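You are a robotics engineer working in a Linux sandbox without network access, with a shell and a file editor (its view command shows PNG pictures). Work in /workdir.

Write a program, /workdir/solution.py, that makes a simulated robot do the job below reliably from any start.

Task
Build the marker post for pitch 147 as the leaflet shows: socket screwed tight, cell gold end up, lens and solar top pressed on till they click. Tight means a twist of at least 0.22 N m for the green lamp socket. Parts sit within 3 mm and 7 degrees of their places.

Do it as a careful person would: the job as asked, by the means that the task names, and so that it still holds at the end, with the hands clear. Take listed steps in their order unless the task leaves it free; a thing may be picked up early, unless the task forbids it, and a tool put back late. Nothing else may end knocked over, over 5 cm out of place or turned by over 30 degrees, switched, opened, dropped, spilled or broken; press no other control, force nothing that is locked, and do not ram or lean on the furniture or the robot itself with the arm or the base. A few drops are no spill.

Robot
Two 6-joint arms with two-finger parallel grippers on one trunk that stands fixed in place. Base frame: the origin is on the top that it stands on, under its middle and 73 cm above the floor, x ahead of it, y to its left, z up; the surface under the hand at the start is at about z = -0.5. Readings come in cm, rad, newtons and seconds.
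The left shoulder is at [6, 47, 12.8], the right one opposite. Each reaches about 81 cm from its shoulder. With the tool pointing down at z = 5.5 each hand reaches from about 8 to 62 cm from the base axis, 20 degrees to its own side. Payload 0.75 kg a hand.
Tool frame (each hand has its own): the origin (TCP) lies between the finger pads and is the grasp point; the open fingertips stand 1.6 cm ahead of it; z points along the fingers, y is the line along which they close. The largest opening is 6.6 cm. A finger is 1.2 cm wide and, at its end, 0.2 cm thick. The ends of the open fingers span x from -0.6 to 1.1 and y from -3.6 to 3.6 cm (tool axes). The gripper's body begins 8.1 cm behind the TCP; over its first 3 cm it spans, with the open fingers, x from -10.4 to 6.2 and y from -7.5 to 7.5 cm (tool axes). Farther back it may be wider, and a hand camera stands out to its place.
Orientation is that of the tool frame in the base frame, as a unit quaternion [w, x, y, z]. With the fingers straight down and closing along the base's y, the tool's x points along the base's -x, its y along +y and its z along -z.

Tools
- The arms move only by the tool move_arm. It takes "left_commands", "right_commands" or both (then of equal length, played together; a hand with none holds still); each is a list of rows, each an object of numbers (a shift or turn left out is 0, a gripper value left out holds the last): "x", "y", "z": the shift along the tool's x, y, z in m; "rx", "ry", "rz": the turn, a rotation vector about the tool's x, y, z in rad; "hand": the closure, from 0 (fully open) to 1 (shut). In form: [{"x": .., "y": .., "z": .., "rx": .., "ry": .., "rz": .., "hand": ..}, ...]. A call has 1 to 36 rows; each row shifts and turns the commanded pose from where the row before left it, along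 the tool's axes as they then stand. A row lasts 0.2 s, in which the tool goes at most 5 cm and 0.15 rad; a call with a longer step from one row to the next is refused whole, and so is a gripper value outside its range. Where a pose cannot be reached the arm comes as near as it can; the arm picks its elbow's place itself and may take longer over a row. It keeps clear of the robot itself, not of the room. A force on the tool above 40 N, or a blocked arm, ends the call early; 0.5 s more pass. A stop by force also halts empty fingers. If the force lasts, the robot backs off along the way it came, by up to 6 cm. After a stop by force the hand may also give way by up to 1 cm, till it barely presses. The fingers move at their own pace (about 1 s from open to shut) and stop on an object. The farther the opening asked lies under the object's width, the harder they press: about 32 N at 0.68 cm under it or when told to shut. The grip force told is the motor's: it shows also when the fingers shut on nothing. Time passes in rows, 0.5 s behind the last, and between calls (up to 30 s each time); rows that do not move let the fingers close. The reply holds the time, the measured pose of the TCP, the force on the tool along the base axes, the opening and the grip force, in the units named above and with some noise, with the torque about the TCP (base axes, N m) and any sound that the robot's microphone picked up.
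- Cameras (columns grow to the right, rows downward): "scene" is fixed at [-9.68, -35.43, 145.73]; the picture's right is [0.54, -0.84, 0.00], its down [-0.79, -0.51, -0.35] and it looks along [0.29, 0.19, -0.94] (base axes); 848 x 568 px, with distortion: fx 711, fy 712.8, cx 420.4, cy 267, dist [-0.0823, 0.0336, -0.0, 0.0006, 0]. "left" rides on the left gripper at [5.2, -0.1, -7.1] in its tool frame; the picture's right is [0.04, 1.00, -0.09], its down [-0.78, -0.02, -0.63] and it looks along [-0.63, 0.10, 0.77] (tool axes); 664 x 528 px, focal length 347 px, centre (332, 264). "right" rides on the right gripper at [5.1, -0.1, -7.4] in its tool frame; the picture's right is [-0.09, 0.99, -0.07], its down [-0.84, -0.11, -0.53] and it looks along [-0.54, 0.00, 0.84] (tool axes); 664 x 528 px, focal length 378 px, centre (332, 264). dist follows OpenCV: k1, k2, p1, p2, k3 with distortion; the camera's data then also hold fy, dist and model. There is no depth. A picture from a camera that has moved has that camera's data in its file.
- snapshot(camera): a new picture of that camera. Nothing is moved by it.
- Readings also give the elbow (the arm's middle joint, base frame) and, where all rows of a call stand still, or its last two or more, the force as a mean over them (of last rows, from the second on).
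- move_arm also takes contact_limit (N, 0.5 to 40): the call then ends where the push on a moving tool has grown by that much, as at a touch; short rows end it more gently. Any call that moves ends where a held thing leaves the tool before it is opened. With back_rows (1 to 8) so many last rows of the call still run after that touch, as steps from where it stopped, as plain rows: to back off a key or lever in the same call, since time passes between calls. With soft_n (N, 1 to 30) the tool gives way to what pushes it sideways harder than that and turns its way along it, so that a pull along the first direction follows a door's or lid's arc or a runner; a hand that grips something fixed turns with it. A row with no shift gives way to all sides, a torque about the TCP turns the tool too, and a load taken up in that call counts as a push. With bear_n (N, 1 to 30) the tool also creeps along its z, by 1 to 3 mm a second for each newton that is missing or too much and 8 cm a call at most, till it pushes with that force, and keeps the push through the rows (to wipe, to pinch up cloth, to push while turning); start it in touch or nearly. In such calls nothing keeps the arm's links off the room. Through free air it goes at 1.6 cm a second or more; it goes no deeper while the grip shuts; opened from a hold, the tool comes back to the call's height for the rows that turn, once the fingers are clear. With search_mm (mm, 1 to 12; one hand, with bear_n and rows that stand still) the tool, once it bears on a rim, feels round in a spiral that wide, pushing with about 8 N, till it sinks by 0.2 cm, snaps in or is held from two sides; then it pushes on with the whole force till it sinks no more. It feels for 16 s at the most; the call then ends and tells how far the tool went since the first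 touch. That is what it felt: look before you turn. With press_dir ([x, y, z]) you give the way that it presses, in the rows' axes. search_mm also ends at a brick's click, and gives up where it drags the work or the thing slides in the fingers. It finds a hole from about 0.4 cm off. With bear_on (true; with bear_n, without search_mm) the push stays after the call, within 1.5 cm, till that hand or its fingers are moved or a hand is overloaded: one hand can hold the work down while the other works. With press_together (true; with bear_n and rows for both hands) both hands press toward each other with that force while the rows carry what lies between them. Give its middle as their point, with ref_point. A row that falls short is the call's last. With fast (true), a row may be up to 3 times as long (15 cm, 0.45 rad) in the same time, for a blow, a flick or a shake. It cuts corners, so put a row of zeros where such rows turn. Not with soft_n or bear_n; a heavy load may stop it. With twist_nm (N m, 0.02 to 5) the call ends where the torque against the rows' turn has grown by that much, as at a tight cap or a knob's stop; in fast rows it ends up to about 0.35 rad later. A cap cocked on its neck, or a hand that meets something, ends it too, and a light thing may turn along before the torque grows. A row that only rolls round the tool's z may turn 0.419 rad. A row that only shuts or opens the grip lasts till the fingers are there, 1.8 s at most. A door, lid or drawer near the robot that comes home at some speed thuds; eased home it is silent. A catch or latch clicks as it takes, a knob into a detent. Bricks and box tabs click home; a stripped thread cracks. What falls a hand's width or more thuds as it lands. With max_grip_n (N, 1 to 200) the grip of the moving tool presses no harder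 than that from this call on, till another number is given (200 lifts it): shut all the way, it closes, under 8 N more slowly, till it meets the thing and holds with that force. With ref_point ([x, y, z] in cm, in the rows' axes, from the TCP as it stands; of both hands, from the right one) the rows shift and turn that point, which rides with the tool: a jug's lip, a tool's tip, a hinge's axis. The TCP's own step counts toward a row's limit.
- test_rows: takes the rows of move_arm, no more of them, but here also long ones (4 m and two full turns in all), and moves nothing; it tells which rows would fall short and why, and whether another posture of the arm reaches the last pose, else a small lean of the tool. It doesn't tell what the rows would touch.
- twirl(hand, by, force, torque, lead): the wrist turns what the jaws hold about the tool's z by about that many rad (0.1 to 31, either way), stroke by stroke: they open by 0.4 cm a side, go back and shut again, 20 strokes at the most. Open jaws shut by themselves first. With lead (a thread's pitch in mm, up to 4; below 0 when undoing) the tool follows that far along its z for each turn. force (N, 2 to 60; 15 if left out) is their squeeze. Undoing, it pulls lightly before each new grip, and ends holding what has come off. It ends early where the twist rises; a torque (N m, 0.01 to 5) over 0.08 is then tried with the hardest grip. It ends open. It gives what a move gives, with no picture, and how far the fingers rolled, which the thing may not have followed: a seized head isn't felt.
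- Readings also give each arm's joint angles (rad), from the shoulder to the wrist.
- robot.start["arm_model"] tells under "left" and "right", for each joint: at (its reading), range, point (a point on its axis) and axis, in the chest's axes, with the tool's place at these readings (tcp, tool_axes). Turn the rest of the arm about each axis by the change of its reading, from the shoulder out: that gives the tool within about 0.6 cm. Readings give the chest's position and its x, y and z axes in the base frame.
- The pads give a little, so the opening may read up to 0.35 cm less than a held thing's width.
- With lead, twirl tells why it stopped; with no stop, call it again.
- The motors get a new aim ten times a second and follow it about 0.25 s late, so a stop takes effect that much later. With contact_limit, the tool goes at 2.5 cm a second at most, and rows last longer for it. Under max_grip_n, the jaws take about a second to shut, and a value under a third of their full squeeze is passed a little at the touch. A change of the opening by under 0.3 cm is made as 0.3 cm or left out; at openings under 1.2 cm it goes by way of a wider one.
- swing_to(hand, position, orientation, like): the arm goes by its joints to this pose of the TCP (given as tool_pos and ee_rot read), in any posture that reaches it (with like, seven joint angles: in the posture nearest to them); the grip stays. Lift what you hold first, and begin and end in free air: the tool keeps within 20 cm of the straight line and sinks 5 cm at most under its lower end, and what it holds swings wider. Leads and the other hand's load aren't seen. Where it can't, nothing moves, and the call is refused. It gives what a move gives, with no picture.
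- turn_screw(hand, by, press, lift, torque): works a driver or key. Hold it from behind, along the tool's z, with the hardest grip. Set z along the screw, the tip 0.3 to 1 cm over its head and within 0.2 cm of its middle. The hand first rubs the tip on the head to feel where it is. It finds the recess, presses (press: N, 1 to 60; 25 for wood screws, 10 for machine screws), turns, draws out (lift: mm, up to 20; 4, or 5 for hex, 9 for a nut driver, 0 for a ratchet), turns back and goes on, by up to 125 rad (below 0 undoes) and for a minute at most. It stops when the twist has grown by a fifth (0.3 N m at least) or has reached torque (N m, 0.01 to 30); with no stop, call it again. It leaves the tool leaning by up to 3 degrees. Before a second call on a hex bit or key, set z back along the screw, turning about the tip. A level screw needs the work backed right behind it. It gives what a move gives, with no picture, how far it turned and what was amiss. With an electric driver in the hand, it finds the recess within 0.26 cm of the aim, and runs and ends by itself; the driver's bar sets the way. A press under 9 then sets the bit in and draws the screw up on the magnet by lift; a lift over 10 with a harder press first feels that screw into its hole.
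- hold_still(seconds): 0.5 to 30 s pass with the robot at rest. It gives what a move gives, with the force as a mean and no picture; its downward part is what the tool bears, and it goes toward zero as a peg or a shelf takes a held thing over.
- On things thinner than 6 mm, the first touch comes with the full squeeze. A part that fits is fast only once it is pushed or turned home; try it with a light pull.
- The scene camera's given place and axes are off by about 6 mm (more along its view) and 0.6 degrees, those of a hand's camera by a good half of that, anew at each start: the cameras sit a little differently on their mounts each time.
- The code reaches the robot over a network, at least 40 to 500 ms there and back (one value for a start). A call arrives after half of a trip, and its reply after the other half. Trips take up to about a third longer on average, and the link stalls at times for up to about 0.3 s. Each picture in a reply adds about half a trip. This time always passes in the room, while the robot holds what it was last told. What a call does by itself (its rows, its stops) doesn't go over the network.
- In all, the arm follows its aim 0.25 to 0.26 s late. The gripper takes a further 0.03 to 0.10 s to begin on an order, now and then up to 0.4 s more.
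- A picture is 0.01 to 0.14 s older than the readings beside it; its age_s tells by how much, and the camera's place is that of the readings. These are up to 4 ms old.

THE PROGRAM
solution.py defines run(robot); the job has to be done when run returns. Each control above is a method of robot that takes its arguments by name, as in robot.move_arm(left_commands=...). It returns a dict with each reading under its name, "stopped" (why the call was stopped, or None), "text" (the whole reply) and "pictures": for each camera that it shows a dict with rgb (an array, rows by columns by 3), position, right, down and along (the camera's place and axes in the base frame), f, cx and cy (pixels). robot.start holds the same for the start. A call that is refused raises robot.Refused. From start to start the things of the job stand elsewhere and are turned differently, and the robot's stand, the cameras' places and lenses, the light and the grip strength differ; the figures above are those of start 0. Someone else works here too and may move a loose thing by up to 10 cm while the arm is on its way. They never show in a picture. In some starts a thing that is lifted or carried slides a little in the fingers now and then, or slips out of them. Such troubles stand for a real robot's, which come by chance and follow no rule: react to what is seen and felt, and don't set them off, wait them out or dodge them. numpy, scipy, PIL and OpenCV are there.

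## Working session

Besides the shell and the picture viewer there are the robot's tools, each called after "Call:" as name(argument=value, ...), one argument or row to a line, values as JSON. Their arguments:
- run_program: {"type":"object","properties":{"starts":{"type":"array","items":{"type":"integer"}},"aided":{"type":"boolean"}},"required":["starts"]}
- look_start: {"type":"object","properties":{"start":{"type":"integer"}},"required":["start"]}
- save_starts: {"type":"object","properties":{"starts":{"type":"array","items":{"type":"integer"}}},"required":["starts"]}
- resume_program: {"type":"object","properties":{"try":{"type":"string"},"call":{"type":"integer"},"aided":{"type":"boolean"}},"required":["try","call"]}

Start 0 reads:
t: 0.0
left_tool_pos: [35.99, 21.16, 22.24]
left_ee_rot: [-0.006, 0.002, 1.0, 0.005]
left_ft_force: [0.2, -1.4, -0.4]
left_ft_torque: [0.0, -0.07, -0.03]
left_grip_width: 6.61
left_gripper_force: 0.0
left_joint angles: [0.712, 0.133, 0.0, 1.421, 0.0, 1.604, 0.707]
left_elbow: [13.52, 40.51, 41.72]
right_tool_pos: [33.84, -9.78, 22.11]
right_ee_rot: [-0.005, -0.002, 1.0, -0.007]
right_ft_force: [-0.7, -0.6, 0.2]
right_ft_torque: [-0.03, 0.02, 0.01]
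right_grip_width: 6.61
right_gripper_force: 0.1
right_joint angles: [0.929, 0.398, 0.0, 1.042, 0.002, 1.721, 0.923]
right_elbow: [16.2, -33.29, 38.2]
chest position: [-0.0, -0.01, 12.82]
chest axes: [[1.0, -0.0004, 0.0], [0.0004, 1.0, 0.0], [0.0, 0.0, 1.0]]
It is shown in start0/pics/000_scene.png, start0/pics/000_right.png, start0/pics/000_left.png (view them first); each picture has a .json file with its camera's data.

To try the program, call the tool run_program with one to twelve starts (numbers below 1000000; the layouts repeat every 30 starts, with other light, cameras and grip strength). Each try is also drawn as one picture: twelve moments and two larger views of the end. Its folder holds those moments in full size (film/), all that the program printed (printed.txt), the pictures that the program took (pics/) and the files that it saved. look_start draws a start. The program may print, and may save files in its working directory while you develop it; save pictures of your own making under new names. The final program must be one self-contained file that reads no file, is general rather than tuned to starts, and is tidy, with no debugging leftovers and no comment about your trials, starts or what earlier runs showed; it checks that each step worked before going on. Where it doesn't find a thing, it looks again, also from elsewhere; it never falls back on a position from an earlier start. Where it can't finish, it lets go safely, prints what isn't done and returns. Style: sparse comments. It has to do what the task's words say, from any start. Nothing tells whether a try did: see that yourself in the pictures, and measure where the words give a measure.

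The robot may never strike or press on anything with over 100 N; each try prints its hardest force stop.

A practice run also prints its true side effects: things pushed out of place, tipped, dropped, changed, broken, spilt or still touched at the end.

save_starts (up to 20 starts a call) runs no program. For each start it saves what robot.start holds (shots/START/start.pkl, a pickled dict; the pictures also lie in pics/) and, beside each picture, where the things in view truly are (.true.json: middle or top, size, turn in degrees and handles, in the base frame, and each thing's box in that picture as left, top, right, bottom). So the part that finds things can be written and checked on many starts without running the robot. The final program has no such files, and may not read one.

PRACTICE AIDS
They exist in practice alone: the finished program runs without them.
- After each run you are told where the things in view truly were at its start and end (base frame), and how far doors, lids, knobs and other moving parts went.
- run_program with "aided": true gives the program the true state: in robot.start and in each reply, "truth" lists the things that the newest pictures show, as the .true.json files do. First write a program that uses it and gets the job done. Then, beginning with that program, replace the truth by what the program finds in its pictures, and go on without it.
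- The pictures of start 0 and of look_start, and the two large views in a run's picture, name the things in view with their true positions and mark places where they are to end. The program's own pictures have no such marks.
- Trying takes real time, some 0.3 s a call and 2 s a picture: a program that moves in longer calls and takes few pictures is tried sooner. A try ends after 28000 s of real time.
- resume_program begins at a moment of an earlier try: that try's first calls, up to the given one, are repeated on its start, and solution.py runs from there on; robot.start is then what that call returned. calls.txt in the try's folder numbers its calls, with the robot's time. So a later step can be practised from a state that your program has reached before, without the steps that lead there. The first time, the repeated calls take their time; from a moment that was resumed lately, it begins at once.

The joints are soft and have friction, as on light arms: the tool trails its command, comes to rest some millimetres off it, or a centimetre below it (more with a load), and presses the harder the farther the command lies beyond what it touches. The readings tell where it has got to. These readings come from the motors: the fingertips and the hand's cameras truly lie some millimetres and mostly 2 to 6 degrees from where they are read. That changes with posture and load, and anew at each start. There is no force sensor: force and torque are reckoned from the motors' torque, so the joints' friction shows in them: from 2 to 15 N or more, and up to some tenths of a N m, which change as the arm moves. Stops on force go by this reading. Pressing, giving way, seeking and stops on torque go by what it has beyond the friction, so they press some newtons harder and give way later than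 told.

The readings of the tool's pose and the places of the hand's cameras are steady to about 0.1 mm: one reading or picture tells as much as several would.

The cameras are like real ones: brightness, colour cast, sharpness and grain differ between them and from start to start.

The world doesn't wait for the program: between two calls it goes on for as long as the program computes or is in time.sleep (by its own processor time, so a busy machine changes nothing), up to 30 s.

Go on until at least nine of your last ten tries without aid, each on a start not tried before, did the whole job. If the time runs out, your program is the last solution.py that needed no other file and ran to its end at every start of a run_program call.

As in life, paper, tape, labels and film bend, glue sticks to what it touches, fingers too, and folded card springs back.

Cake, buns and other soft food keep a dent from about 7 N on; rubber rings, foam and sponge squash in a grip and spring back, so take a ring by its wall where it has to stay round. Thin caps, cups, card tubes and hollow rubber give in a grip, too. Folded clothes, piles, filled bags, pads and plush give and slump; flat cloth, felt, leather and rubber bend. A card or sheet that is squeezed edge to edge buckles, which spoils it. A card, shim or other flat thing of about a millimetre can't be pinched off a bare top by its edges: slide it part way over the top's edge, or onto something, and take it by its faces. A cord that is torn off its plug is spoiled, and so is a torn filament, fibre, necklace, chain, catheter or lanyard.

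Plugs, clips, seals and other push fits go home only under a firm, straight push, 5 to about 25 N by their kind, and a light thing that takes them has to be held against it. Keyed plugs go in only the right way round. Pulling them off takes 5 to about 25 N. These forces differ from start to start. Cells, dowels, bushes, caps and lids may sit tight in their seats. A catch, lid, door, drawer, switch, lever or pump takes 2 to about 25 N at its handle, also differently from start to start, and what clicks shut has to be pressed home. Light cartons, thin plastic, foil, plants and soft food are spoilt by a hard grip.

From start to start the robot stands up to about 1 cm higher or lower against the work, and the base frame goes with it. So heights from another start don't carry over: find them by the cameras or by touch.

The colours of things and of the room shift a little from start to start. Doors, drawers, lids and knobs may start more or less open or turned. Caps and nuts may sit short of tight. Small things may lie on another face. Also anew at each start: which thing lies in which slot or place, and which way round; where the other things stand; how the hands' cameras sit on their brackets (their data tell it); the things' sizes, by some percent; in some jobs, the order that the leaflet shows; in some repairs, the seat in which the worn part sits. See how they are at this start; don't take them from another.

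```bash
cd /workdir; ls -laR . | head -50; cat start0/pics/*.json; nproc; python3 -c "import cv2,scipy,numpy;print(cv2.__version__,scipy.__version__,numpy.__version__)"
```

```text
.:
total 16
drwxr-xr-x  4 agent agent 4096 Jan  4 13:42 .
drwxr-xr-x 22 root  root  4096 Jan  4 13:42 ..
drwxr-xr-x  2 agent agent 4096 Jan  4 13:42 pics
drwxr-xr-x  3 agent agent 4096 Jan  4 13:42 start0

./pics:
total 8
drwxr-xr-x 2 agent agent 4096 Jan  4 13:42 .
drwxr-xr-x 4 agent agent 4096 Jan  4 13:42 ..

./start0:
total 12
drwxr-xr-x 3 agent agent 4096 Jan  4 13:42 .
drwxr-xr-x 4 agent agent 4096 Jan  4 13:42 ..
drwxr-xr-x 2 agent agent 4096 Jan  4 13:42 pics

./start0/pics:
total 1724
drwxr-xr-x 2 agent agent   4096 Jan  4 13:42 .
drwxr-xr-x 3 agent agent   4096 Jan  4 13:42 ..
-rw-r--r-- 1 agent agent    195 Jan  1  1970 000_left.json
-rw-r--r-- 1 agent agent 435098 Jan  1  1970 000_left.png
-rw-r--r-- 1 agent agent    191 Jan  1  1970 000_right.json
-rw-r--r-- 1 agent agent 504150 Jan  1  1970 000_right.png
-rw-r--r-- 1 agent agent    272 Jan  1  1970 000_scene.json
-rw-r--r-- 1 agent agent 798411 Jan  1  1970 000_scene.png
{"position": [30.93, 21.07, 29.36], "right": [-0.0389, 0.9942, 0.1002], "down": [0.7849, -0.0317, 0.6189], "along": [0.6185, 0.1027, -0.779], "f": 347.4, "cx": 332.0, "cy": 264.0, "age_s": 0.023}{"position": [28.74, -9.76, 29.5], "right": [0.0907, 0.9946, 0.0513], "down": [0.8431, -0.1042, 0.5276], "along": [0.53, -0.0046, -0.848], "f": 377.7, "cx": 332.0, "cy": 264.0, "age_s": 0.05}{"position": [-9.68, -35.43, 145.73], "right": [0.5406, -0.8413, 0.0], "down": [-0.7886, -0.5068, -0.3482], "along": [0.293, 0.1883, -0.9374], "f": 711.0, "cx": 420.4, "cy": 267.0, "fy": 712.8, "dist": [-0.0823, 0.0336, -0.0, 0.0006, 0], "model": "radial", "age_s": 0.044}2
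4.12.0 1.16.1 2.3.5
```

View /workdir/start0/pics/000_scene.png

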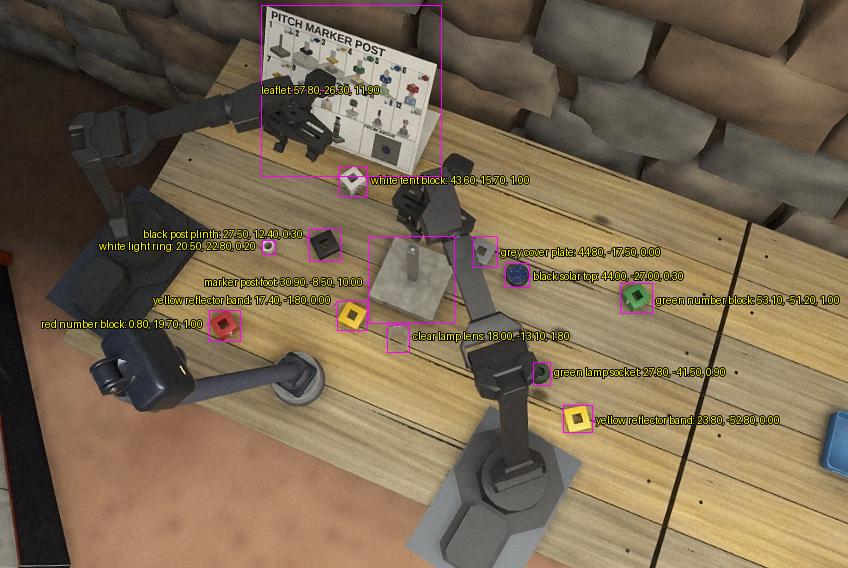

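View /workdir/start0/pics/000_right.png

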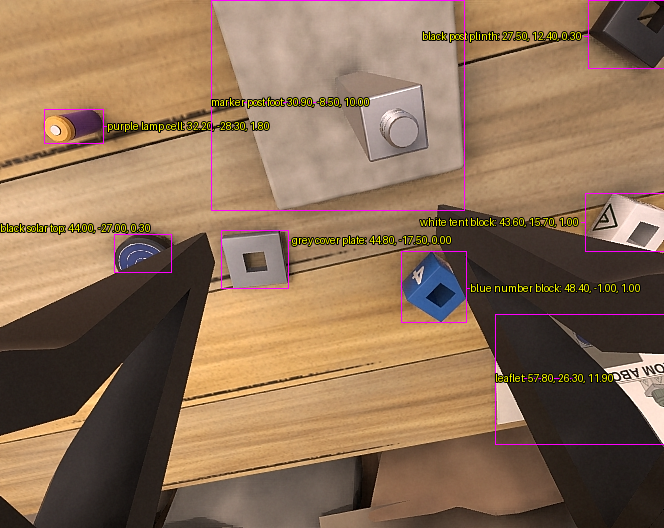

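View /workdir/start0/pics/000_left.png

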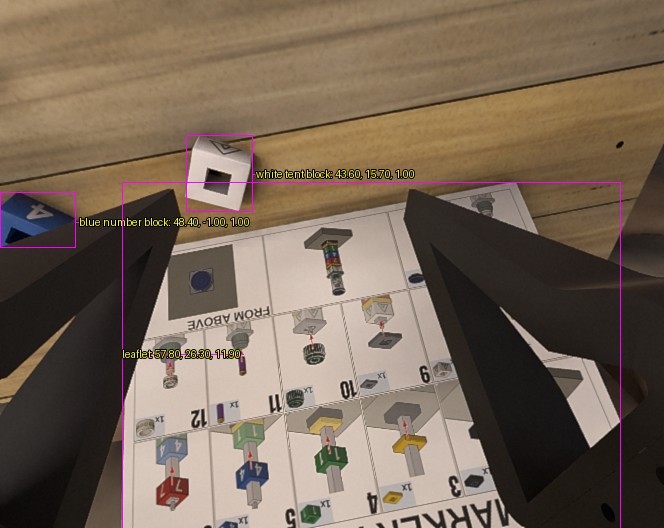

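Call:
save_starts(
  starts=[0,1,2,3,4,5,6,7,8,9,10,11,12,13,14,15,16,17,18,19],
)

```text
shots/0: start.pkl, pics/000_scene.true.json, pics/000_right.true.json, pics/000_left.true.json
shots/1: start.pkl, pics/000_scene.true.json, pics/000_right.true.json, pics/000_left.true.json
shots/2: start.pkl, pics/000_scene.true.json, pics/000_right.true.json, pics/000_left.true.json
shots/3: start.pkl, pics/000_scene.true.json, pics/000_right.true.json, pics/000_left.true.json
shots/4: start.pkl, pics/000_scene.true.json, pics/000_right.true.json, pics/000_left.true.json
shots/5: start.pkl, pics/000_scene.true.json, pics/000_right.true.json, pics/000_left.true.json
shots/6: start.pkl, pics/000_scene.true.json, pics/000_right.true.json, pics/000_left.true.json
shots/7: start.pkl, pics/000_scene.true.json, pics/000_right.true.json, pics/000_left.true.json
shots/8: start.pkl, pics/000_scene.true.json, pics/000_right.true.json, pics/000_left.true.json
shots/9: start.pkl, pics/000_scene.true.json, pics/000_right.true.json, pics/000_left.true.json
shots/10: start.pkl, pics/000_scene.true.json, pics/000_right.true.json, pics/000_left.true.json
shots/11: start.pkl, pics/000_scene.true.json, pics/000_right.true.json, pics/000_left.true.json
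shots/12: start.pkl, pics/000_scene.true.json, pics/000_right.true.json, pics/000_left.true.json
shots/13: start.pkl, pics/000_scene.true.json, pics/000_right.true.json, pics/000_left.true.json
shots/14: start.pkl, pics/000_scene.true.json, pics/000_right.true.json, pics/000_left.true.json
shots/15: start.pkl, pics/000_scene.true.json, pics/000_right.true.json, pics/000_left.true.json
shots/16: start.pkl, pics/000_scene.true.json, pics/000_right.true.json, pics/000_left.true.json
shots/17: start.pkl, pics/000_scene.true.json, pics/000_right.true.json, pics/000_left.true.json
shots/18: start.pkl, pics/000_scene.true.json, pics/000_right.true.json, pics/000_left.true.json
shots/19: start.pkl, pics/000_scene.true.json, pics/000_right.true.json, pics/000_left.true.json
```

```bash
cd /workdir; ls -R shots/0; cat shots/0/pics/*scene*.true.json; echo; cat shots/0/pics/*right*.true.json
```

```text
shots/0:
pics
start.pkl

shots/0/pics:
000_left.json
000_left.png
000_left.true.json
000_right.json
000_right.png
000_right.true.json
000_scene.json
000_scene.png
000_scene.true.json
{"time_s": 0.0, "things": [{"name": "black post plinth", "centre": [27.5, 12.4, 0.3], "size": [5.2, 5.2, 1.7], "yaw": 151.0, "tilt": 0, "foot_top_z": [-0.5, 1.2], "box": [309, 229, 340, 261]}, {"name": "yellow reflector band", "centre": [23.8, -52.8, 0.0], "size": [4.7, 4.7, 1.1], "yaw": 134.0, "tilt": 0, "foot_top_z": [-0.5, 0.6], "box": [563, 405, 592, 432]}, {"name": "green number block", "centre": [53.1, -51.2, 1.0], "size": [4.4, 4.4, 3.0], "yaw": 152.0, "tilt": 0, "foot_top_z": [-0.5, 2.4], "box": [620, 283, 652, 313]}, {"name": "blue number block", "centre": [48.4, -1.0, 1.0], "size": [4.4, 4.4, 3.0], "yaw": 140.0, "tilt": 0, "foot_top_z": [-0.5, 2.4]}, {"name": "red number block", "centre": [0.8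, 19.7, 1.0], "size": [4.4, 4.4, 3.0], "yaw": -23.0, "tilt": 0, "foot_top_z": [-0.5, 2.4], "box": [209, 310, 240, 341]}, {"name": "yellow reflector band", "centre": [17.4, -1.8, 0.0], "size": [4.7, 4.7, 1.1], "yaw": 5.0, "tilt": 0, "foot_top_z": [-0.5, 0.6], "box": [337, 301, 367, 330]}, {"name": "white tent block", "centre": [43.6, 15.7, 1.0], "size": [4.4, 4.4, 3.0], "yaw": -110.0, "tilt": 0, "foot_top_z": [-0.5, 2.4], "box": [339, 166, 367, 196]}, {"name": "grey cover plate", "centre": [44.8, -17.5, 0.0], "size": [5.2, 5.2, 0.9], "yaw": -88.0, "tilt": 0, "foot_top_z": [-0.5, 0.4], "box": [473, 236, 497, 267]}, {"name": "purple lamp cell", "centre": [32.2, -28.3, 1.8], "size": [1.7, 1.7, 4.6], "yaw": 54.0, "tilt": 0, "foot_top_z": [-0.5, 4.1]}, {"name": "white light ring", "centre": [20.5, 22.8, 0.2], "size": [2.8, 2.8, 1.5], "yaw": -72.0, "tilt": 0, "foot_top_z": [-0.5, 1.0], "box": [262, 240, 275, 254]}, {"name": "green lamp socket", "centre": [27.8, -41.5, 0.9], "size": [4.4, 4.4, 2.8], "yaw": 157.0, "tilt": 0, "foot_top_z": [-0.5, 2.3], "box": [533, 362, 550, 385]}, {"name": "clear lamp lens", "centre": [18.0, -13.1, 1.8], "size": [4.5, 4.5, 4.7], "yaw": -77.0, "tilt": 0, "foot_top_z": [-0.5, 4.2], "box": [387, 325, 409, 352]}, {"name": "black solar top", "centre": [44.0, -27.0, 0.3], "size": [5.2, 5.2, 1.7], "yaw": -76.0, "tilt": 0, "foot_top_z": [-0.5, 1.2], "box": [505, 263, 529, 287]}, {"name": "marker post foot", "centre": [30.9, -8.5, 10.0], "size": [14.8, 14.8, 21.0], "yaw": -80.0, "tilt": 0, "foot_top_z": [-0.5, 20.5], "box": [369, 236, 454, 323]}, {"name": "leaflet", "centre": [57.8, 26.3, 11.9], "size": [39.2, 18.0, 24.8], "yaw": -80.0, "tilt": 0, "foot_top_z": [-0.5, 24.3], "box": [261, 5, 441, 176]}]}
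{"time_s": 0.0, "things": [{"name": "black post plinth", "centre": [27.5, 12.4, 0.3], "size": [5.2, 5.2, 1.7], "yaw": 151.0, "tilt": 0, "foot_top_z": [-0.5, 1.2], "box": [588, 0, 664, 68]}, {"name": "yellow reflector band", "centre": [23.8, -52.8, 0.0], "size": [4.7, 4.7, 1.1], "yaw": 134.0, "tilt": 0, "foot_top_z": [-0.5, 0.6]}, {"name": "green number block", "centre": [53.1, -51.2, 1.0], "size": [4.4, 4.4, 3.0], "yaw": 152.0, "tilt": 0, "foot_top_z": [-0.5, 2.4]}, {"name": "blue number block", "centre": [48.4, -1.0, 1.0], "size": [4.4, 4.4, 3.0], "yaw": 140.0, "tilt": 0, "foot_top_z": [-0.5, 2.4], "box": [401, 251, 466, 322]}, {"name": "red number block", "centre": [0.8, 19.7, 1.0], "size": [4.4, 4.4, 3.0], "yaw": -23.0, "tilt": 0, "foot_top_z": [-0.5, 2.4]}, {"name": "yellow reflector band", "centre": [17.4, -1.8, 0.0], "size": [4.7, 4.7, 1.1], "yaw": 5.0, "tilt": 0, "foot_top_z": [-0.5, 0.6]}, {"name": "white tent block", "centre": [43.6, 15.7, 1.0], "size": [4.4, 4.4, 3.0], "yaw": -110.0, "tilt": 0, "foot_top_z": [-0.5, 2.4], "box": [585, 193, 664, 251]}, {"name": "grey cover plate", "centre": [44.8, -17.5, 0.0], "size": [5.2, 5.2, 0.9], "yaw": -88.0, "tilt": 0, "foot_top_z": [-0.5, 0.4], "box": [221, 230, 288, 288]}, {"name": "purple lamp cell", "centre": [32.2, -28.3, 1.8], "size": [1.7, 1.7, 4.6], "yaw": 54.0, "tilt": 0, "foot_top_z": [-0.5, 4.1], "box": [44, 109, 103, 143]}, {"name": "white light ring", "centre": [20.5, 22.8, 0.2], "size": [2.8, 2.8, 1.5], "yaw": -72.0, "tilt": 0, "foot_top_z": [-0.5, 1.0]}, {"name": "green lamp socket", "centre": [27.8, -41.5, 0.9], "size": [4.4, 4.4, 2.8], "yaw": 157.0, "tilt": 0, "foot_top_z": [-0.5, 2.3]}, {"name": "clear lamp lens", "centre": [18.0, -13.1, 1.8], "size": [4.5, 4.5, 4.7], "yaw": -77.0, "tilt": 0, "foot_top_z":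 [-0.5, 4.2]}, {"name": "black solar top", "centre": [44.0, -27.0, 0.3], "size": [5.2, 5.2, 1.7], "yaw": -76.0, "tilt": 0, "foot_top_z": [-0.5, 1.2], "box": [114, 234, 171, 272]}, {"name": "marker post foot", "centre": [30.9, -8.5, 10.0], "size": [14.8, 14.8, 21.0], "yaw": -80.0, "tilt": 0, "foot_top_z": [-0.5, 20.5], "box": [211, 0, 464, 210]}, {"name": "leaflet", "centre": [57.8, 26.3, 11.9], "size": [39.2, 18.0, 24.8], "yaw": -80.0, "tilt": 0, "foot_top_z": [-0.5, 24.3], "box": [495, 314, 664, 444]}]}
```

Call:
save_starts(
  starts=[20,21,22,23,24,25,26,27,28,29,30,31,32,33,34,35,36,37,38,39],
)

```text
shots/20: start.pkl, pics/000_scene.true.json, pics/000_right.true.json, pics/000_left.true.json
shots/21: start.pkl, pics/000_scene.true.json, pics/000_right.true.json, pics/000_left.true.json
shots/22: start.pkl, pics/000_scene.true.json, pics/000_right.true.json, pics/000_left.true.json
shots/23: start.pkl, pics/000_scene.true.json, pics/000_right.true.json, pics/000_left.true.json
shots/24: start.pkl, pics/000_scene.true.json, pics/000_right.true.json, pics/000_left.true.json
shots/25: start.pkl, pics/000_scene.true.json, pics/000_right.true.json, pics/000_left.true.json
shots/26: start.pkl, pics/000_scene.true.json, pics/000_right.true.json, pics/000_left.true.json
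shots/27: start.pkl, pics/000_scene.true.json, pics/000_right.true.json, pics/000_left.true.json
shots/28: start.pkl, pics/000_scene.true.json, pics/000_right.true.json, pics/000_left.true.json
shots/29: start.pkl, pics/000_scene.true.json, pics/000_right.true.json, pics/000_left.true.json
shots/30: start.pkl, pics/000_scene.true.json, pics/000_right.true.json, pics/000_left.true.json
shots/31: start.pkl, pics/000_scene.true.json, pics/000_right.true.json, pics/000_left.true.json
shots/32: start.pkl, pics/000_scene.true.json, pics/000_right.true.json, pics/000_left.true.json
shots/33: start.pkl, pics/000_scene.true.json, pics/000_right.true.json, pics/000_left.true.json
shots/34: start.pkl, pics/000_scene.true.json, pics/000_right.true.json, pics/000_left.true.json
shots/35: start.pkl, pics/000_scene.true.json, pics/000_right.true.json, pics/000_left.true.json
shots/36: start.pkl, pics/000_scene.true.json, pics/000_right.true.json, pics/000_left.true.json
shots/37: start.pkl, pics/000_scene.true.json, pics/000_right.true.json, pics/000_left.true.json
shots/38: start.pkl, pics/000_scene.true.json, pics/000_right.true.json, pics/000_left.true.json
shots/39: start.pkl, pics/000_scene.true.json, pics/000_right.true.json, pics/000_left.true.json
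```

```bash
cd /workdir; cat > /tmp/a.py <<'E'
import pickle,json,numpy as np
s=pickle.load(open('shots/0/start.pkl','rb'))
for k,v in s.items():
    if k=='pictures':
        for c,p in v.items(): print(c,{a:(b.shape if a=='rgb' else b) for a,b in p.items()})
    else: print(k,v)
for i in range(30):
    t=json.load(open(f'shots/{i}/pics/000_scene.true.json'))['things']
    s=pickle.load(open(f'shots/{i}/start.pkl','rb'))
    print(i,len(t),s['pictures']['scene']['position'],s['left_tool_pos'],s['right_tool_pos'])
    for x in t: 
      if i<6 or x['name'] in('leaflet','marker post foot') or x['tilt']:print('   ',x['name'],x['centre'],x['size'],x['yaw'],x['tilt'],x['foot_top_z'])
E
python3 /tmp/a.py
```

```text
stopped None
text t: 0.0
left_tool_pos: [35.99, 21.16, 22.24]
left_ee_rot: [-0.006, 0.002, 1.0, 0.005]
left_ft_force: [0.2, -1.4, -0.4]
left_ft_torque: [0.0, -0.07, -0.03]
left_grip_width: 6.61
left_gripper_force: 0.0
left_joint angles: [0.712, 0.133, 0.0, 1.421, 0.0, 1.604, 0.707]
left_elbow: [13.52, 40.51, 41.72]
right_tool_pos: [33.84, -9.78, 22.11]
right_ee_rot: [-0.005, -0.002, 1.0, -0.007]
right_ft_force: [-0.7, -0.6, 0.2]
right_ft_torque: [-0.03, 0.02, 0.01]
right_grip_width: 6.61
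right_gripper_force: 0.1
right_joint angles: [0.929, 0.398, 0.0, 1.042, 0.002, 1.721, 0.923]
right_elbow: [16.2, -33.29, 38.2]
chest position: [-0.0, -0.01, 12.82]
chest axes: [[1.0, -0.0004, 0.0], [0.0004, 1.0, 0.0], [0.0, 0.0, 1.0]]
t 0.0
left_tool_pos [35.99, 21.16, 22.24]
left_ee_rot [-0.006, 0.002, 1.0, 0.005]
left_ft_force [0.2, -1.4, -0.4]
left_ft_torque [0.0, -0.07, -0.03]
left_grip_width 6.61
left_gripper_force 0.0
left_joint angles [0.712, 0.133, 0.0, 1.421, 0.0, 1.604, 0.707]
left_elbow [13.52, 40.51, 41.72]
right_tool_pos [33.84, -9.78, 22.11]
right_ee_rot [-0.005, -0.002, 1.0, -0.007]
right_ft_force [-0.7, -0.6, 0.2]
right_ft_torque [-0.03, 0.02, 0.01]
right_grip_width 6.61
right_gripper_force 0.1
right_joint angles [0.929, 0.398, 0.0, 1.042, 0.002, 1.721, 0.923]
right_elbow [16.2, -33.29, 38.2]
chest position [-0.0, -0.01, 12.82]
chest axes [[1.0, -0.0004, 0.0], [0.0004, 1.0, 0.0], [0.0, 0.0, 1.0]]
scene {'position': array([ -9.68, -35.43, 145.73]), 'right': array([ 0.5406, -0.8413,  0.    ]), 'down': array([-0.7886, -0.5068, -0.3482]), 'along': array([ 0.293 ,  0.1883, -0.9374]), 'f': 711.0, 'cx': 420.4, 'cy': 267.0, 'fy': 712.8, 'dist': array([-0.0823,  0.0336, -0.    ,  0.0006,  0.    ]), 'model': 'radial', 'age_s': 0.044, 'rgb': (568, 848, 3)}
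right {'position': array([28.74, -9.76, 29.5 ]), 'right': array([0.0907, 0.9946, 0.0513]), 'down': array([ 0.8431, -0.1042,  0.5276]), 'along': array([ 0.53  , -0.0046, -0.848 ]), 'f': 377.7, 'cx': 332.0, 'cy': 264.0, 'age_s': 0.05, 'rgb': (528, 664, 3)}
left {'position': array([30.93, 21.07, 29.36]), 'right': array([-0.0389,  0.9942,  0.1002]), 'down': array([ 0.7849, -0.0317,  0.6189]), 'along': array([ 0.6185,  0.1027, -0.779 ]), 'f': 347.4, 'cx': 332.0, 'cy': 264.0, 'age_s': 0.023, 'rgb': (528, 664, 3)}
arm_model {'left': {'at': [0.7114, 0.13352, 0.0, 1.4214, -0.00017, 1.60326, 0.70738], 'range': [[-3.05433, 3.05433], [-1.81514, 1.22173], [0.0, 0.0], [0.03491, 3.10669], [-3.05433, 3.05433], [-1.8326, 2.19911], [-3.05433, 3.05433]], 'point': [[6.0, 47.0, -4.8], [6.0, 47.0, 0.0], [6.0, 47.0, 0.0], [13.49, 40.54, 28.94], [28.64, 27.48, 29.26], [36.21, 20.95, 29.42], [36.08, 21.07, 18.95]], 'axis': [[0.0, 0.0, -1.0], [0.653, 0.7574, 0.0], [0.0, 0.0, 0.0], [0.653, 0.7574, 0.0], [-0.7573, 0.6529, -0.0159], [0.653, 0.7574, 0.0003], [0.0123, -0.0109, 0.9999]], 'slides': [False, False, False, False, False, False, False], 'tcp': [35.97, 21.17, 9.45], 'tool_axes': [[-0.9999, 0.0033, 0.0115], [0.0034, 0.9999, 0.0109], [-0.0115, 0.0109, -0.9999]]}, 'right': {'at': [0.92834, 0.39794, 0.0, 1.04179, 0.00105, 1.72072, 0.9238], 'range': [[-3.05433, 3.05433], [-1.81514, 1.22173], [0.0, 0.0], [0.03491, 3.10669], [-3.05433, 3.05433], [-1.8326, 2.19911], [-3.05433, 3.05433]], 'point': [[6.0, -47.0, -4.8], [6.0, -47.0, 0.0], [6.0, -47.0, 0.0], [16.25, -33.3, 25.35], [28.13, -17.42, 27.97], [34.07, -9.48, 29.27], [33.95, -9.63, 18.8]], 'axis': [[0.0, 0.0, 1.0], [-0.8007, 0.5991, 0.0], [0.0, 0.0, 0.0], [-0.8007, 0.5991, 0.0], [0.594, 0.7938, 0.1307], [-0.8007, 0.599, 0.001], [-0.0121, -0.0145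, -0.9998]], 'slides': [False, False, False, False, False, False, False], 'tcp': [33.84, -9.77, 9.3], 'tool_axes': [[-0.9999, -0.0038, 0.0113], [-0.004, 0.9999, -0.0145], [-0.0113, -0.0145, -0.9998]]}}
0 15 [ -9.68 -35.43 145.73] [35.99, 21.16, 22.24] [33.84, -9.78, 22.11]
    black post plinth [27.5, 12.4, 0.3] [5.2, 5.2, 1.7] 151.0 0 [-0.5, 1.2]
    yellow reflector band [23.8, -52.8, 0.0] [4.7, 4.7, 1.1] 134.0 0 [-0.5, 0.6]
    green number block [53.1, -51.2, 1.0] [4.4, 4.4, 3.0] 152.0 0 [-0.5, 2.4]
    blue number block [48.4, -1.0, 1.0] [4.4, 4.4, 3.0] 140.0 0 [-0.5, 2.4]
    red number block [0.8, 19.7, 1.0] [4.4, 4.4, 3.0] -23.0 0 [-0.5, 2.4]
    yellow reflector band [17.4, -1.8, 0.0] [4.7, 4.7, 1.1] 5.0 0 [-0.5, 0.6]
    white tent block [43.6, 15.7, 1.0] [4.4, 4.4, 3.0] -110.0 0 [-0.5, 2.4]
    grey cover plate [44.8, -17.5, 0.0] [5.2, 5.2, 0.9] -88.0 0 [-0.5, 0.4]
    purple lamp cell [32.2, -28.3, 1.8] [1.7, 1.7, 4.6] 54.0 0 [-0.5, 4.1]
    white light ring [20.5, 22.8, 0.2] [2.8, 2.8, 1.5] -72.0 0 [-0.5, 1.0]
    green lamp socket [27.8, -41.5, 0.9] [4.4, 4.4, 2.8] 157.0 0 [-0.5, 2.3]
    clear lamp lens [18.0, -13.1, 1.8] [4.5, 4.5, 4.7] -77.0 0 [-0.5, 4.2]
    black solar top [44.0, -27.0, 0.3] [5.2, 5.2, 1.7] -76.0 0 [-0.5, 1.2]
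    marker post foot [30.9, -8.5, 10.0] [14.8, 14.8, 21.0] -80.0 0 [-0.5, 20.5]
    leaflet [57.8, 26.3, 11.9] [39.2, 18.0, 24.8] -80.0 0 [-0.5, 24.3]
1 15 [-51.25  42.77  75.56] [32.98, 25.66, 25.41] [28.8, -2.5, 25.77]
    black post plinth [19.1, 27.8, 0.7] [5.7, 5.7, 1.8] -64.0 0 [-0.2, 1.6]
    yellow reflector band [27.7, 38.8, 0.4] [5.2, 5.2, 1.2] -98.0 0 [-0.2, 1.0]
    green number block [51.1, -25.3, 1.4] [4.9, 4.9, 3.3] -132.0 0 [-0.2, 3.0]
    blue number block [8.9, 20.4, 1.4] [4.9, 4.9, 3.3] -140.0 0 [-0.2, 3.0]
    red number block [37.7, 19.2, 1.4] [4.9, 4.9, 3.3] -11.0 0 [-0.2, 3.0]
    yellow reflector band [31.2, -38.0, 0.4] [5.2, 5.2, 1.2] -96.0 0 [-0.2, 1.0]
    white tent block [12.0, -20.7, 1.4] [4.9, 4.9, 3.3] 22.0 0 [-0.2, 3.0]
    grey cover plate [23.8, 13.2, 0.3] [5.7, 5.7, 1.0] -60.0 0 [-0.2, 0.8]
    purple lamp cell [26.7, -16.5, 2.3] [1.8, 1.8, 5.0] 85.0 0 [-0.2, 4.8]
    white light ring [31.4, -21.9, 0.6] [3.1, 3.1, 1.6] -111.0 0 [-0.2, 1.4]
    green lamp socket [48.4, 0.9, 1.3] [4.9, 4.9, 3.1] 78.0 0 [-0.2, 2.8]
    clear lamp lens [36.6, 39.2, 2.4] [4.9, 4.9, 5.2] 76.0 0 [-0.2, 5.0]
    black solar top [26.9, 28.4, 0.7] [5.7, 5.7, 1.8] -119.0 0 [-0.2, 1.6]
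    marker post foot [32.9, 0.5, 11.4] [16.3, 16.3, 23.2] -67.0 0 [-0.2, 23.0]
    leaflet [53.7, 34.0, 12.0] [38.8, 17.8, 24.5] -77.0 0 [-0.2, 24.3]
2 15 [ 6.3  64.01 92.9 ] [33.43, 25.12, 25.34] [34.99, -4.27, 21.75]
    black post plinth [42.2, 21.4, -0.1] [5.4, 5.4, 1.7] -117.0 0 [-0.9, 0.8]
    yellow reflector band [56.4, -22.2, -0.4] [4.9, 4.9, 1.2] -94.0 0 [-0.9, 0.2]
    green number block [43.1, -20.4, 0.6] [4.7, 4.7, 3.1] 1.0 0 [-0.9, 2.2]
    blue number block [32.9, -22.3, 0.6] [4.7, 4.7, 3.1] -20.0 0 [-0.9, 2.2]
    red number block [50.0, -2.7, 0.6] [4.7, 4.7, 3.1] -129.0 0 [-0.9, 2.2]
    yellow reflector band [35.3, 40.0, -0.4] [4.9, 4.9, 1.2] 111.0 0 [-0.9, 0.2]
    white tent block [27.6, 31.4, 0.6] [4.7, 4.7, 3.1] -45.0 0 [-0.9, 2.2]
    grey cover plate [47.2, -33.5, -0.5] [5.4, 5.4, 1.0] 164.0 0 [-0.9, 0.0]
    purple lamp cell [21.0, 5.6, 1.5] [1.7, 1.7, 4.8] 114.0 0 [-0.9, 3.9]
    white light ring [22.8, -3.1, -0.2] [2.9, 2.9, 1.6] 43.0 0 [-0.9, 0.6]
    green lamp socket [20.1, -35.1, 0.5] [4.7, 4.7, 2.9] 16.0 0 [-0.9, 2.0]
    clear lamp lens [29.0, 12.9, 1.5] [4.7, 4.7, 4.9] 9.0 0 [-0.9, 4.0]
    black solar top [34.9, 25.2, -0.1] [5.4, 5.4, 1.7] 97.0 0 [-0.9, 0.8]
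    marker post foot [33.9, 0.8, 10.1] [15.5, 15.5, 22.1] -84.0 0 [-0.9, 21.1]
    leaflet [59.9, 38.4, 13.2] [44.7, 20.5, 28.2] -81.0 0 [-0.9, 27.3]
3 14 [-3.84 47.72 93.86] [34.6, 6.5, 22.31] [35.93, -21.04, 22.42]
    black post plinth [37.3, 37.7, 0.5] [5.3, 5.3, 1.7] 100.0 0 [-0.4, 1.3]
    yellow reflector band [24.3, 42.6, 0.2] [4.8, 4.8, 1.1] 86.0 0 [-0.4, 0.8]
    green number block [48.1, 19.4, 1.2] [4.5, 4.5, 3.0] 112.0 0 [-0.4, 2.7]
    blue number block [33.6, 10.4, 1.2] [4.5, 4.5, 3.0] -180.0 0 [-0.4, 2.7]
    red number block [46.7, -2.0, 1.2] [4.5, 4.5, 3.0] -179.0 0 [-0.4, 2.7]
    yellow reflector band [60.5, -11.6, 0.2] [4.8, 4.8, 1.1] -50.0 0 [-0.4, 0.8]
    white tent block [47.6, -12.4, 1.2] [4.5, 4.5, 3.0] -136.0 0 [-0.4, 2.7]
    grey cover plate [14.0, 29.8, 0.1] [5.3, 5.3, 0.9] -6.0 0 [-0.4, 0.6]
    purple lamp cell [57.8, -30.3, 2.0] [1.7, 1.7, 4.7] 158.0 0 [-0.4, 4.3]
    white light ring [42.2, -44.9, 0.4] [2.8, 2.8, 1.5] 173.0 0 [-0.4, 1.1]
    green lamp socket [22.7, 3.8, 1.1] [4.5, 4.5, 2.8] 51.0 0 [-0.4, 2.5]
    clear lamp lens [48.3, -21.3, 2.0] [4.6, 4.6, 4.8] -22.0 0 [-0.4, 4.4]
    marker post foot [35.0, -2.8, 10.4] [15.1, 15.1, 21.5] -83.0 0 [-0.4, 21.1]
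    leaflet [62.1, 23.9, 12.7] [41.2, 18.9, 26.0] -83.0 0 [-0.4, 25.7]
4 14 [-64.41  58.3  108.47] [35.24, 47.58, 32.74] [39.53, -46.97, 20.32]
    black post plinth [19.3, 24.2, 0.2] [5.8, 5.8, 1.9] -49.0 0 [-0.7, 1.2]
    yellow reflector band [12.2, -9.8, -0.1] [5.3, 5.3, 1.3] 16.0 0 [-0.7, 0.5]
    green number block [43.8, 6.8, 0.9] [5.0, 5.0, 3.3] 65.0 0 [-0.7, 2.6]
    blue number block [56.9, 4.0, 0.9] [5.0, 5.0, 3.3] -9.0 0 [-0.7, 2.6]
    red number block [37.1, -15.3, 0.9] [5.0, 5.0, 3.3] 87.0 0 [-0.7, 2.6]
    yellow reflector band [48.0, -7.6, -0.1] [5.3, 5.3, 1.3] -66.0 0 [-0.7, 0.5]
    white tent block [10.1, 5.9, 0.9] [5.0, 5.0, 3.3] -75.0 0 [-0.7, 2.6]
    grey cover plate [27.1, -35.9, -0.2] [5.8, 5.8, 1.0] 159.0 0 [-0.7, 0.3]
    purple lamp cell [25.4, 18.6, 1.9] [1.9, 1.9, 5.2] 113.0 0 [-0.7, 4.4]
    white light ring [36.3, 33.8, 0.1] [3.1, 3.1, 1.7] 175.0 0 [-0.7, 0.9]
    green lamp socket [25.2, -10.8, 0.8] [5.0, 5.0, 3.1] 38.0 0 [-0.7, 2.4]
    clear lamp lens [36.5, 22.5, 1.9] [5.1, 5.1, 5.3] -15.0 0 [-0.7, 4.6]
    black solar top [27.2, 29.2, 0.2] [5.8, 5.8, 1.9] -111.0 0 [-0.7, 1.2]
    leaflet [51.7, 43.6, 11.8] [39.8, 18.2, 25.1] -78.0 0 [-0.7, 24.4]
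5 15 [-32.28 109.09 132.27] [34.31, 7.93, 22.18] [27.02, -22.86, 33.12]
    black post plinth [32.7, -21.3, 0.2] [5.7, 5.7, 1.8] -62.0 0 [-0.7, 1.2]
    yellow reflector band [18.4, -10.6, -0.1] [5.2, 5.2, 1.2] 100.0 0 [-0.7, 0.5]
    green number block [43.3, 18.4, 1.0] [4.9, 4.9, 3.3] 57.0 0 [-0.7, 2.6]
    blue number block [33.0, 19.4, 1.0] [4.9, 4.9, 3.3] 177.0 0 [-0.7, 2.6]
    red number block [58.2, -9.5, 1.0] [4.9, 4.9, 3.3] -30.0 0 [-0.7, 2.6]
    yellow reflector band [11.8, 8.7, -0.1] [5.2, 5.2, 1.2] 95.0 0 [-0.7, 0.5]
    white tent block [35.9, -36.8, 1.0] [4.9, 4.9, 3.3] 23.0 0 [-0.7, 2.6]
    grey cover plate [20.3, 41.2, -0.2] [5.7, 5.7, 1.0] 131.0 0 [-0.7, 0.3]
    purple lamp cell [27.7, -39.4, 1.8] [1.8, 1.8, 5.1] 79.0 0 [-0.7, 4.4]
    white light ring [48.5, -42.4, 0.1] [3.1, 3.1, 1.6] 135.0 0 [-0.7, 1.0]
    green lamp socket [46.8, 0.0, 0.9] [4.9, 4.9, 3.1] 125.0 0 [-0.7, 2.4]
    clear lamp lens [18.1, 21.0, 1.9] [4.9, 4.9, 5.2] 134.0 0 [-0.7, 4.5]
    black solar top [28.2, 36.8, 0.2] [5.7, 5.7, 1.8] 83.0 0 [-0.7, 1.2]
    marker post foot [33.8, -4.2, 10.9] [16.3, 16.3, 23.2] -84.0 0 [-0.7, 22.6]
    leaflet [61.2, 26.2, 12.8] [42.7, 19.6, 27.0] -83.0 0 [-0.7, 26.3]
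6 15 [ -52.99 -134.23   81.11] [34.3, 7.93, 25.19] [29.1, -20.05, 28.63]
    marker post foot [25.8, 1.8, 10.3] [15.3, 15.3, 21.8] -76.0 0 [-0.6, 21.2]
    leaflet [49.7, 33.5, 11.9] [39.4, 18.1, 24.9] -76.0 0 [-0.6, 24.4]
7 15 [ -7.26  24.29 143.52] [31.43, 16.06, 25.7] [33.44, -12.98, 23.02]
    marker post foot [33.5, -10.4, 10.8] [15.0, 15.0, 21.3] -96.0 5 [-0.4, 22.0]
    leaflet [64.8, 17.2, 11.9] [38.9, 17.9, 24.6] -92.0 0 [-0.4, 24.2]
8 15 [ -7.41  79.69 118.84] [22.54, 47.02, 12.86] [35.35, -9.62, 24.15]
    marker post foot [34.3, -5.4, 11.1] [16.1, 16.1, 22.9] -94.0 0 [-0.4, 22.5]
    leaflet [66.2, 11.1, 13.4] [43.7, 20.0, 27.6] -98.0 0 [-0.4, 27.2]
9 15 [-18.25 -89.75 110.24] [31.31, 16.18, 22.34] [32.18, -14.35, 22.29]
    marker post foot [31.2, -1.0, 10.1] [14.8, 14.8, 21.1] -92.0 0 [-0.4, 20.6]
    leaflet [63.0, 24.3, 13.0] [42.4, 19.5, 26.8] -92.0 0 [-0.4, 26.4]
10 15 [-41.82 -62.11  64.17] [33.09, 11.96, 22.51] [33.18, -11.96, 22.54]
    marker post foot [22.8, 4.3, 10.7] [15.4, 15.4, 21.9] -90.0 0 [-0.3, 21.6]
    leaflet [51.9, 26.8, 12.4] [40.2, 18.4, 25.4] -88.0 0 [-0.3, 25.1]
11 14 [-83.18 -99.68 133.04] [39.65, 47.08, 28.25] [30.92, -43.63, 28.71]
    marker post foot [32.5, -15.7, 11.2] [16.9, 16.9, 24.0] -113.0 0 [-0.8, 23.3]
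12 15 [-33.55 118.56 131.  ] [32.68, 13.18, 22.16] [32.58, -13.44, 22.24]
    marker post foot [32.7, 3.7, 10.9] [16.4, 16.4, 23.3] -93.0 0 [-0.7, 22.6]
    leaflet [61.3, 34.8, 13.1] [43.9, 20.1, 27.7] -92.0 0 [-0.7, 27.0]
13 15 [-16.05 -57.88  76.52] [32.32, 14.16, 25.73] [32.96, -12.43, 22.22]
    marker post foot [31.2, 7.5, 10.9] [16.2, 16.2, 23.1] -89.0 0 [-0.6, 22.4]
    leaflet [62.3, 37.7, 12.0] [40.2, 18.4, 25.4] -87.0 0 [-0.6, 24.7]
14 15 [-18.64  57.16  90.41] [33.83, 9.95, 25.37] [35.84, -21.25, 22.04]
    marker post foot [34.9, -3.4, 10.8] [16.5, 16.5, 23.5] -81.0 0 [-0.9, 22.5]
    leaflet [60.7, 32.2, 12.5] [42.5, 19.5, 26.8] -85.0 0 [-0.9, 25.9]
15 14 [-38.06 -57.17  68.29] [27.9, 7.14, 26.59] [29.62, -19.23, 29.49]
    marker post foot [27.3, 4.3, 11.1] [15.8, 15.8, 22.5] -86.0 0 [-0.2, 22.3]
16 15 [-21.89 -82.91 117.43] [34.86, 5.08, 22.25] [29.99, -18.68, 25.41]
    marker post foot [33.3, -15.6, 11.0] [16.2, 16.2, 23.1] -101.0 0 [-0.6, 22.5]
    leaflet [65.9, 4.2, 13.0] [43.0, 19.7, 27.2] -97.0 0 [-0.6, 26.6]
17 15 [-62.27  63.84 106.18] [27.78, 7.54, 27.14] [29.51, -19.36, 28.21]
    marker post foot [31.8, -0.6, 10.7] [15.2, 15.2, 21.6] -77.0 0 [-0.1, 21.6]
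    leaflet [46.4, 42.1, 13.5] [43.0, 19.7, 27.2] -79.0 0 [-0.1, 27.1]
18 15 [-22.1  -63.46  69.1 ] [34.06, 9.2, 22.65] [32.17, -14.35, 26.99]
    marker post foot [18.2, 7.3, 10.9] [15.5, 15.5, 22.1] -91.0 0 [-0.2, 21.9]
    leaflet [48.3, 41.4, 13.0] [41.5, 19.0, 26.2] -86.0 0 [-0.2, 26.1]
19 15 [-11.82  48.51  98.22] [33.75, 9.99, 22.02] [27.96, -21.57, 29.33]
    marker post foot [26.6, -0.6, 10.1] [15.2, 15.2, 21.7] -96.0 0 [-0.7, 21.0]
    leaflet [59.4, 21.0, 12.2] [41.1, 18.8, 25.9] -99.0 0 [-0.7, 25.2]
20 15 [-44.06 -73.27 102.03] [31.97, 15.0, 27.41] [27.43, -8.7, 26.1]
    marker post foot [33.3, 2.3, 11.2] [16.7, 16.7, 23.7] -90.0 0 [-0.6, 23.1]
    leaflet [64.4, 29.1, 13.7] [45.3, 20.8, 28.6] -90.0 0 [-0.6, 28.0]
21 15 [-14.52 102.7   97.45] [33.87, 9.8, 25.53] [36.6, -19.89, 22.45]
    marker post foot [34.8, 1.5, 10.7] [15.6, 15.6, 22.2] -89.0 0 [-0.4, 21.8]
    leaflet [64.6, 26.5, 13.1] [42.7, 19.6, 26.9] -90.0 0 [-0.4, 26.6]
22 15 [-47.55 100.2  152.84] [34.23, 8.1, 21.99] [33.52, -24.83, 22.23]
    marker post foot [32.1, 11.3, 10.7] [16.1, 16.1, 22.9] -93.0 0 [-0.8, 22.1]
    leaflet [57.8, 37.0, 12.0] [40.3, 18.5, 25.5] -91.0 0 [-0.8, 24.7]
23 13 [-77.   103.3  119.84] [39.62, 46.93, 26.65] [39.1, -44.47, 27.13]
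24 15 [  0.88 -76.22 122.29] [34.8, 23.11, 24.85] [34.56, -7.06, 21.92]
    marker post foot [35.3, -0.1, 10.9] [16.7, 16.7, 23.8] -82.0 0 [-1.0, 22.8]
    leaflet [61.0, 21.6, 11.8] [40.5, 18.6, 25.6] -83.0 0 [-1.0, 24.6]
25 15 [ 8.82 55.96 93.51] [27.49, 8.61, 27.22] [36.36, -20.31, 22.52]
    marker post foot [32.0, 0.7, 11.4] [16.8, 16.8, 23.9] -89.0 0 [-0.5, 23.4]
    leaflet [61.5, 26.6, 12.2] [40.3, 18.5, 25.5] -87.0 0 [-0.5, 24.9]
26 15 [15.74 56.88 97.59] [34.59, 6.65, 22.55] [31.01, -16.74, 22.65]
    marker post foot [35.3, -5.4, 10.7] [15.3, 15.3, 21.8] -98.0 0 [-0.2, 21.6]
    leaflet [67.1, 24.2, 13.2] [42.4, 19.4, 26.8] -92.0 0 [-0.2, 26.6]
27 13 [  5.53 -89.34  53.12] [30.27, 18.29, 29.91] [27.88, -7.44, 26.58]
    marker post foot [23.3, -8.6, 10.6] [14.9, 14.9, 21.2] -79.0 0 [0.0, 21.2]
    leaflet [49.8, 25.7, 13.3] [42.2, 19.4, 26.7] -81.0 0 [0.0, 26.6]
28 15 [-28.72 -31.61  84.67] [40.47, 37.43, 25.59] [28.9, -1.08, 22.31]
    leaflet [52.0, 41.8, 13.3] [43.7, 20.0, 27.6] -93.0 0 [-0.5, 27.1]
    marker post foot [34.6, 4.4, 10.9] [16.0, 16.0, 22.8] -85.0 0 [-0.5, 22.3]
29 13 [-21.52 -41.95  91.81] [30.02, 43.18, 33.75] [39.55, -46.89, 20.31]
```

```bash
cd /workdir; mkdir -p dev; cat > dev/mont.py <<'E'
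import sys,cv2,numpy as np
def mont(files,out,cols=3,sc=1.0):
    ims=[cv2.imread(f) if isinstance(f,str) else f for f in files]
    h=max(i.shape[0] for i in ims);w=max(i.shape[1] for i in ims)
    rows=(len(ims)+cols-1)//cols
    M=np.zeros((rows*h,cols*w,3),np.uint8)
    for k,i in enumerate(ims):
        M[k//cols*h:k//cols*h+i.shape[0],k%cols*w:k%cols*w+i.shape[1]]=i
    if sc!=1:M=cv2.resize(M,None,fx=sc,fy=sc,interpolation=cv2.INTER_AREA if sc<1 else cv2.INTER_CUBIC)
    cv2.imwrite(out,M)
if __name__=='__main__':
    mont(sys.argv[4:],sys.argv[1],int(sys.argv[2]),float(sys.argv[3]))
E
python3 dev/mont.py /tmp/m.png 3 0.7 shots/{1,2,3,4,5,6,7,8,9}/pics/000_scene.png
python3 - <<'E'
import cv2
i=cv2.imread('/workdir/shots/0/pics/000_left.png')
i=cv2.rotate(i,cv2.ROTATE_180)[:350,:580]
cv2.imwrite('/tmp/l.png',cv2.resize(i,None,fx=2.5,fy=2.5,interpolation=cv2.INTER_CUBIC))
E
```

```text
(no output)
```

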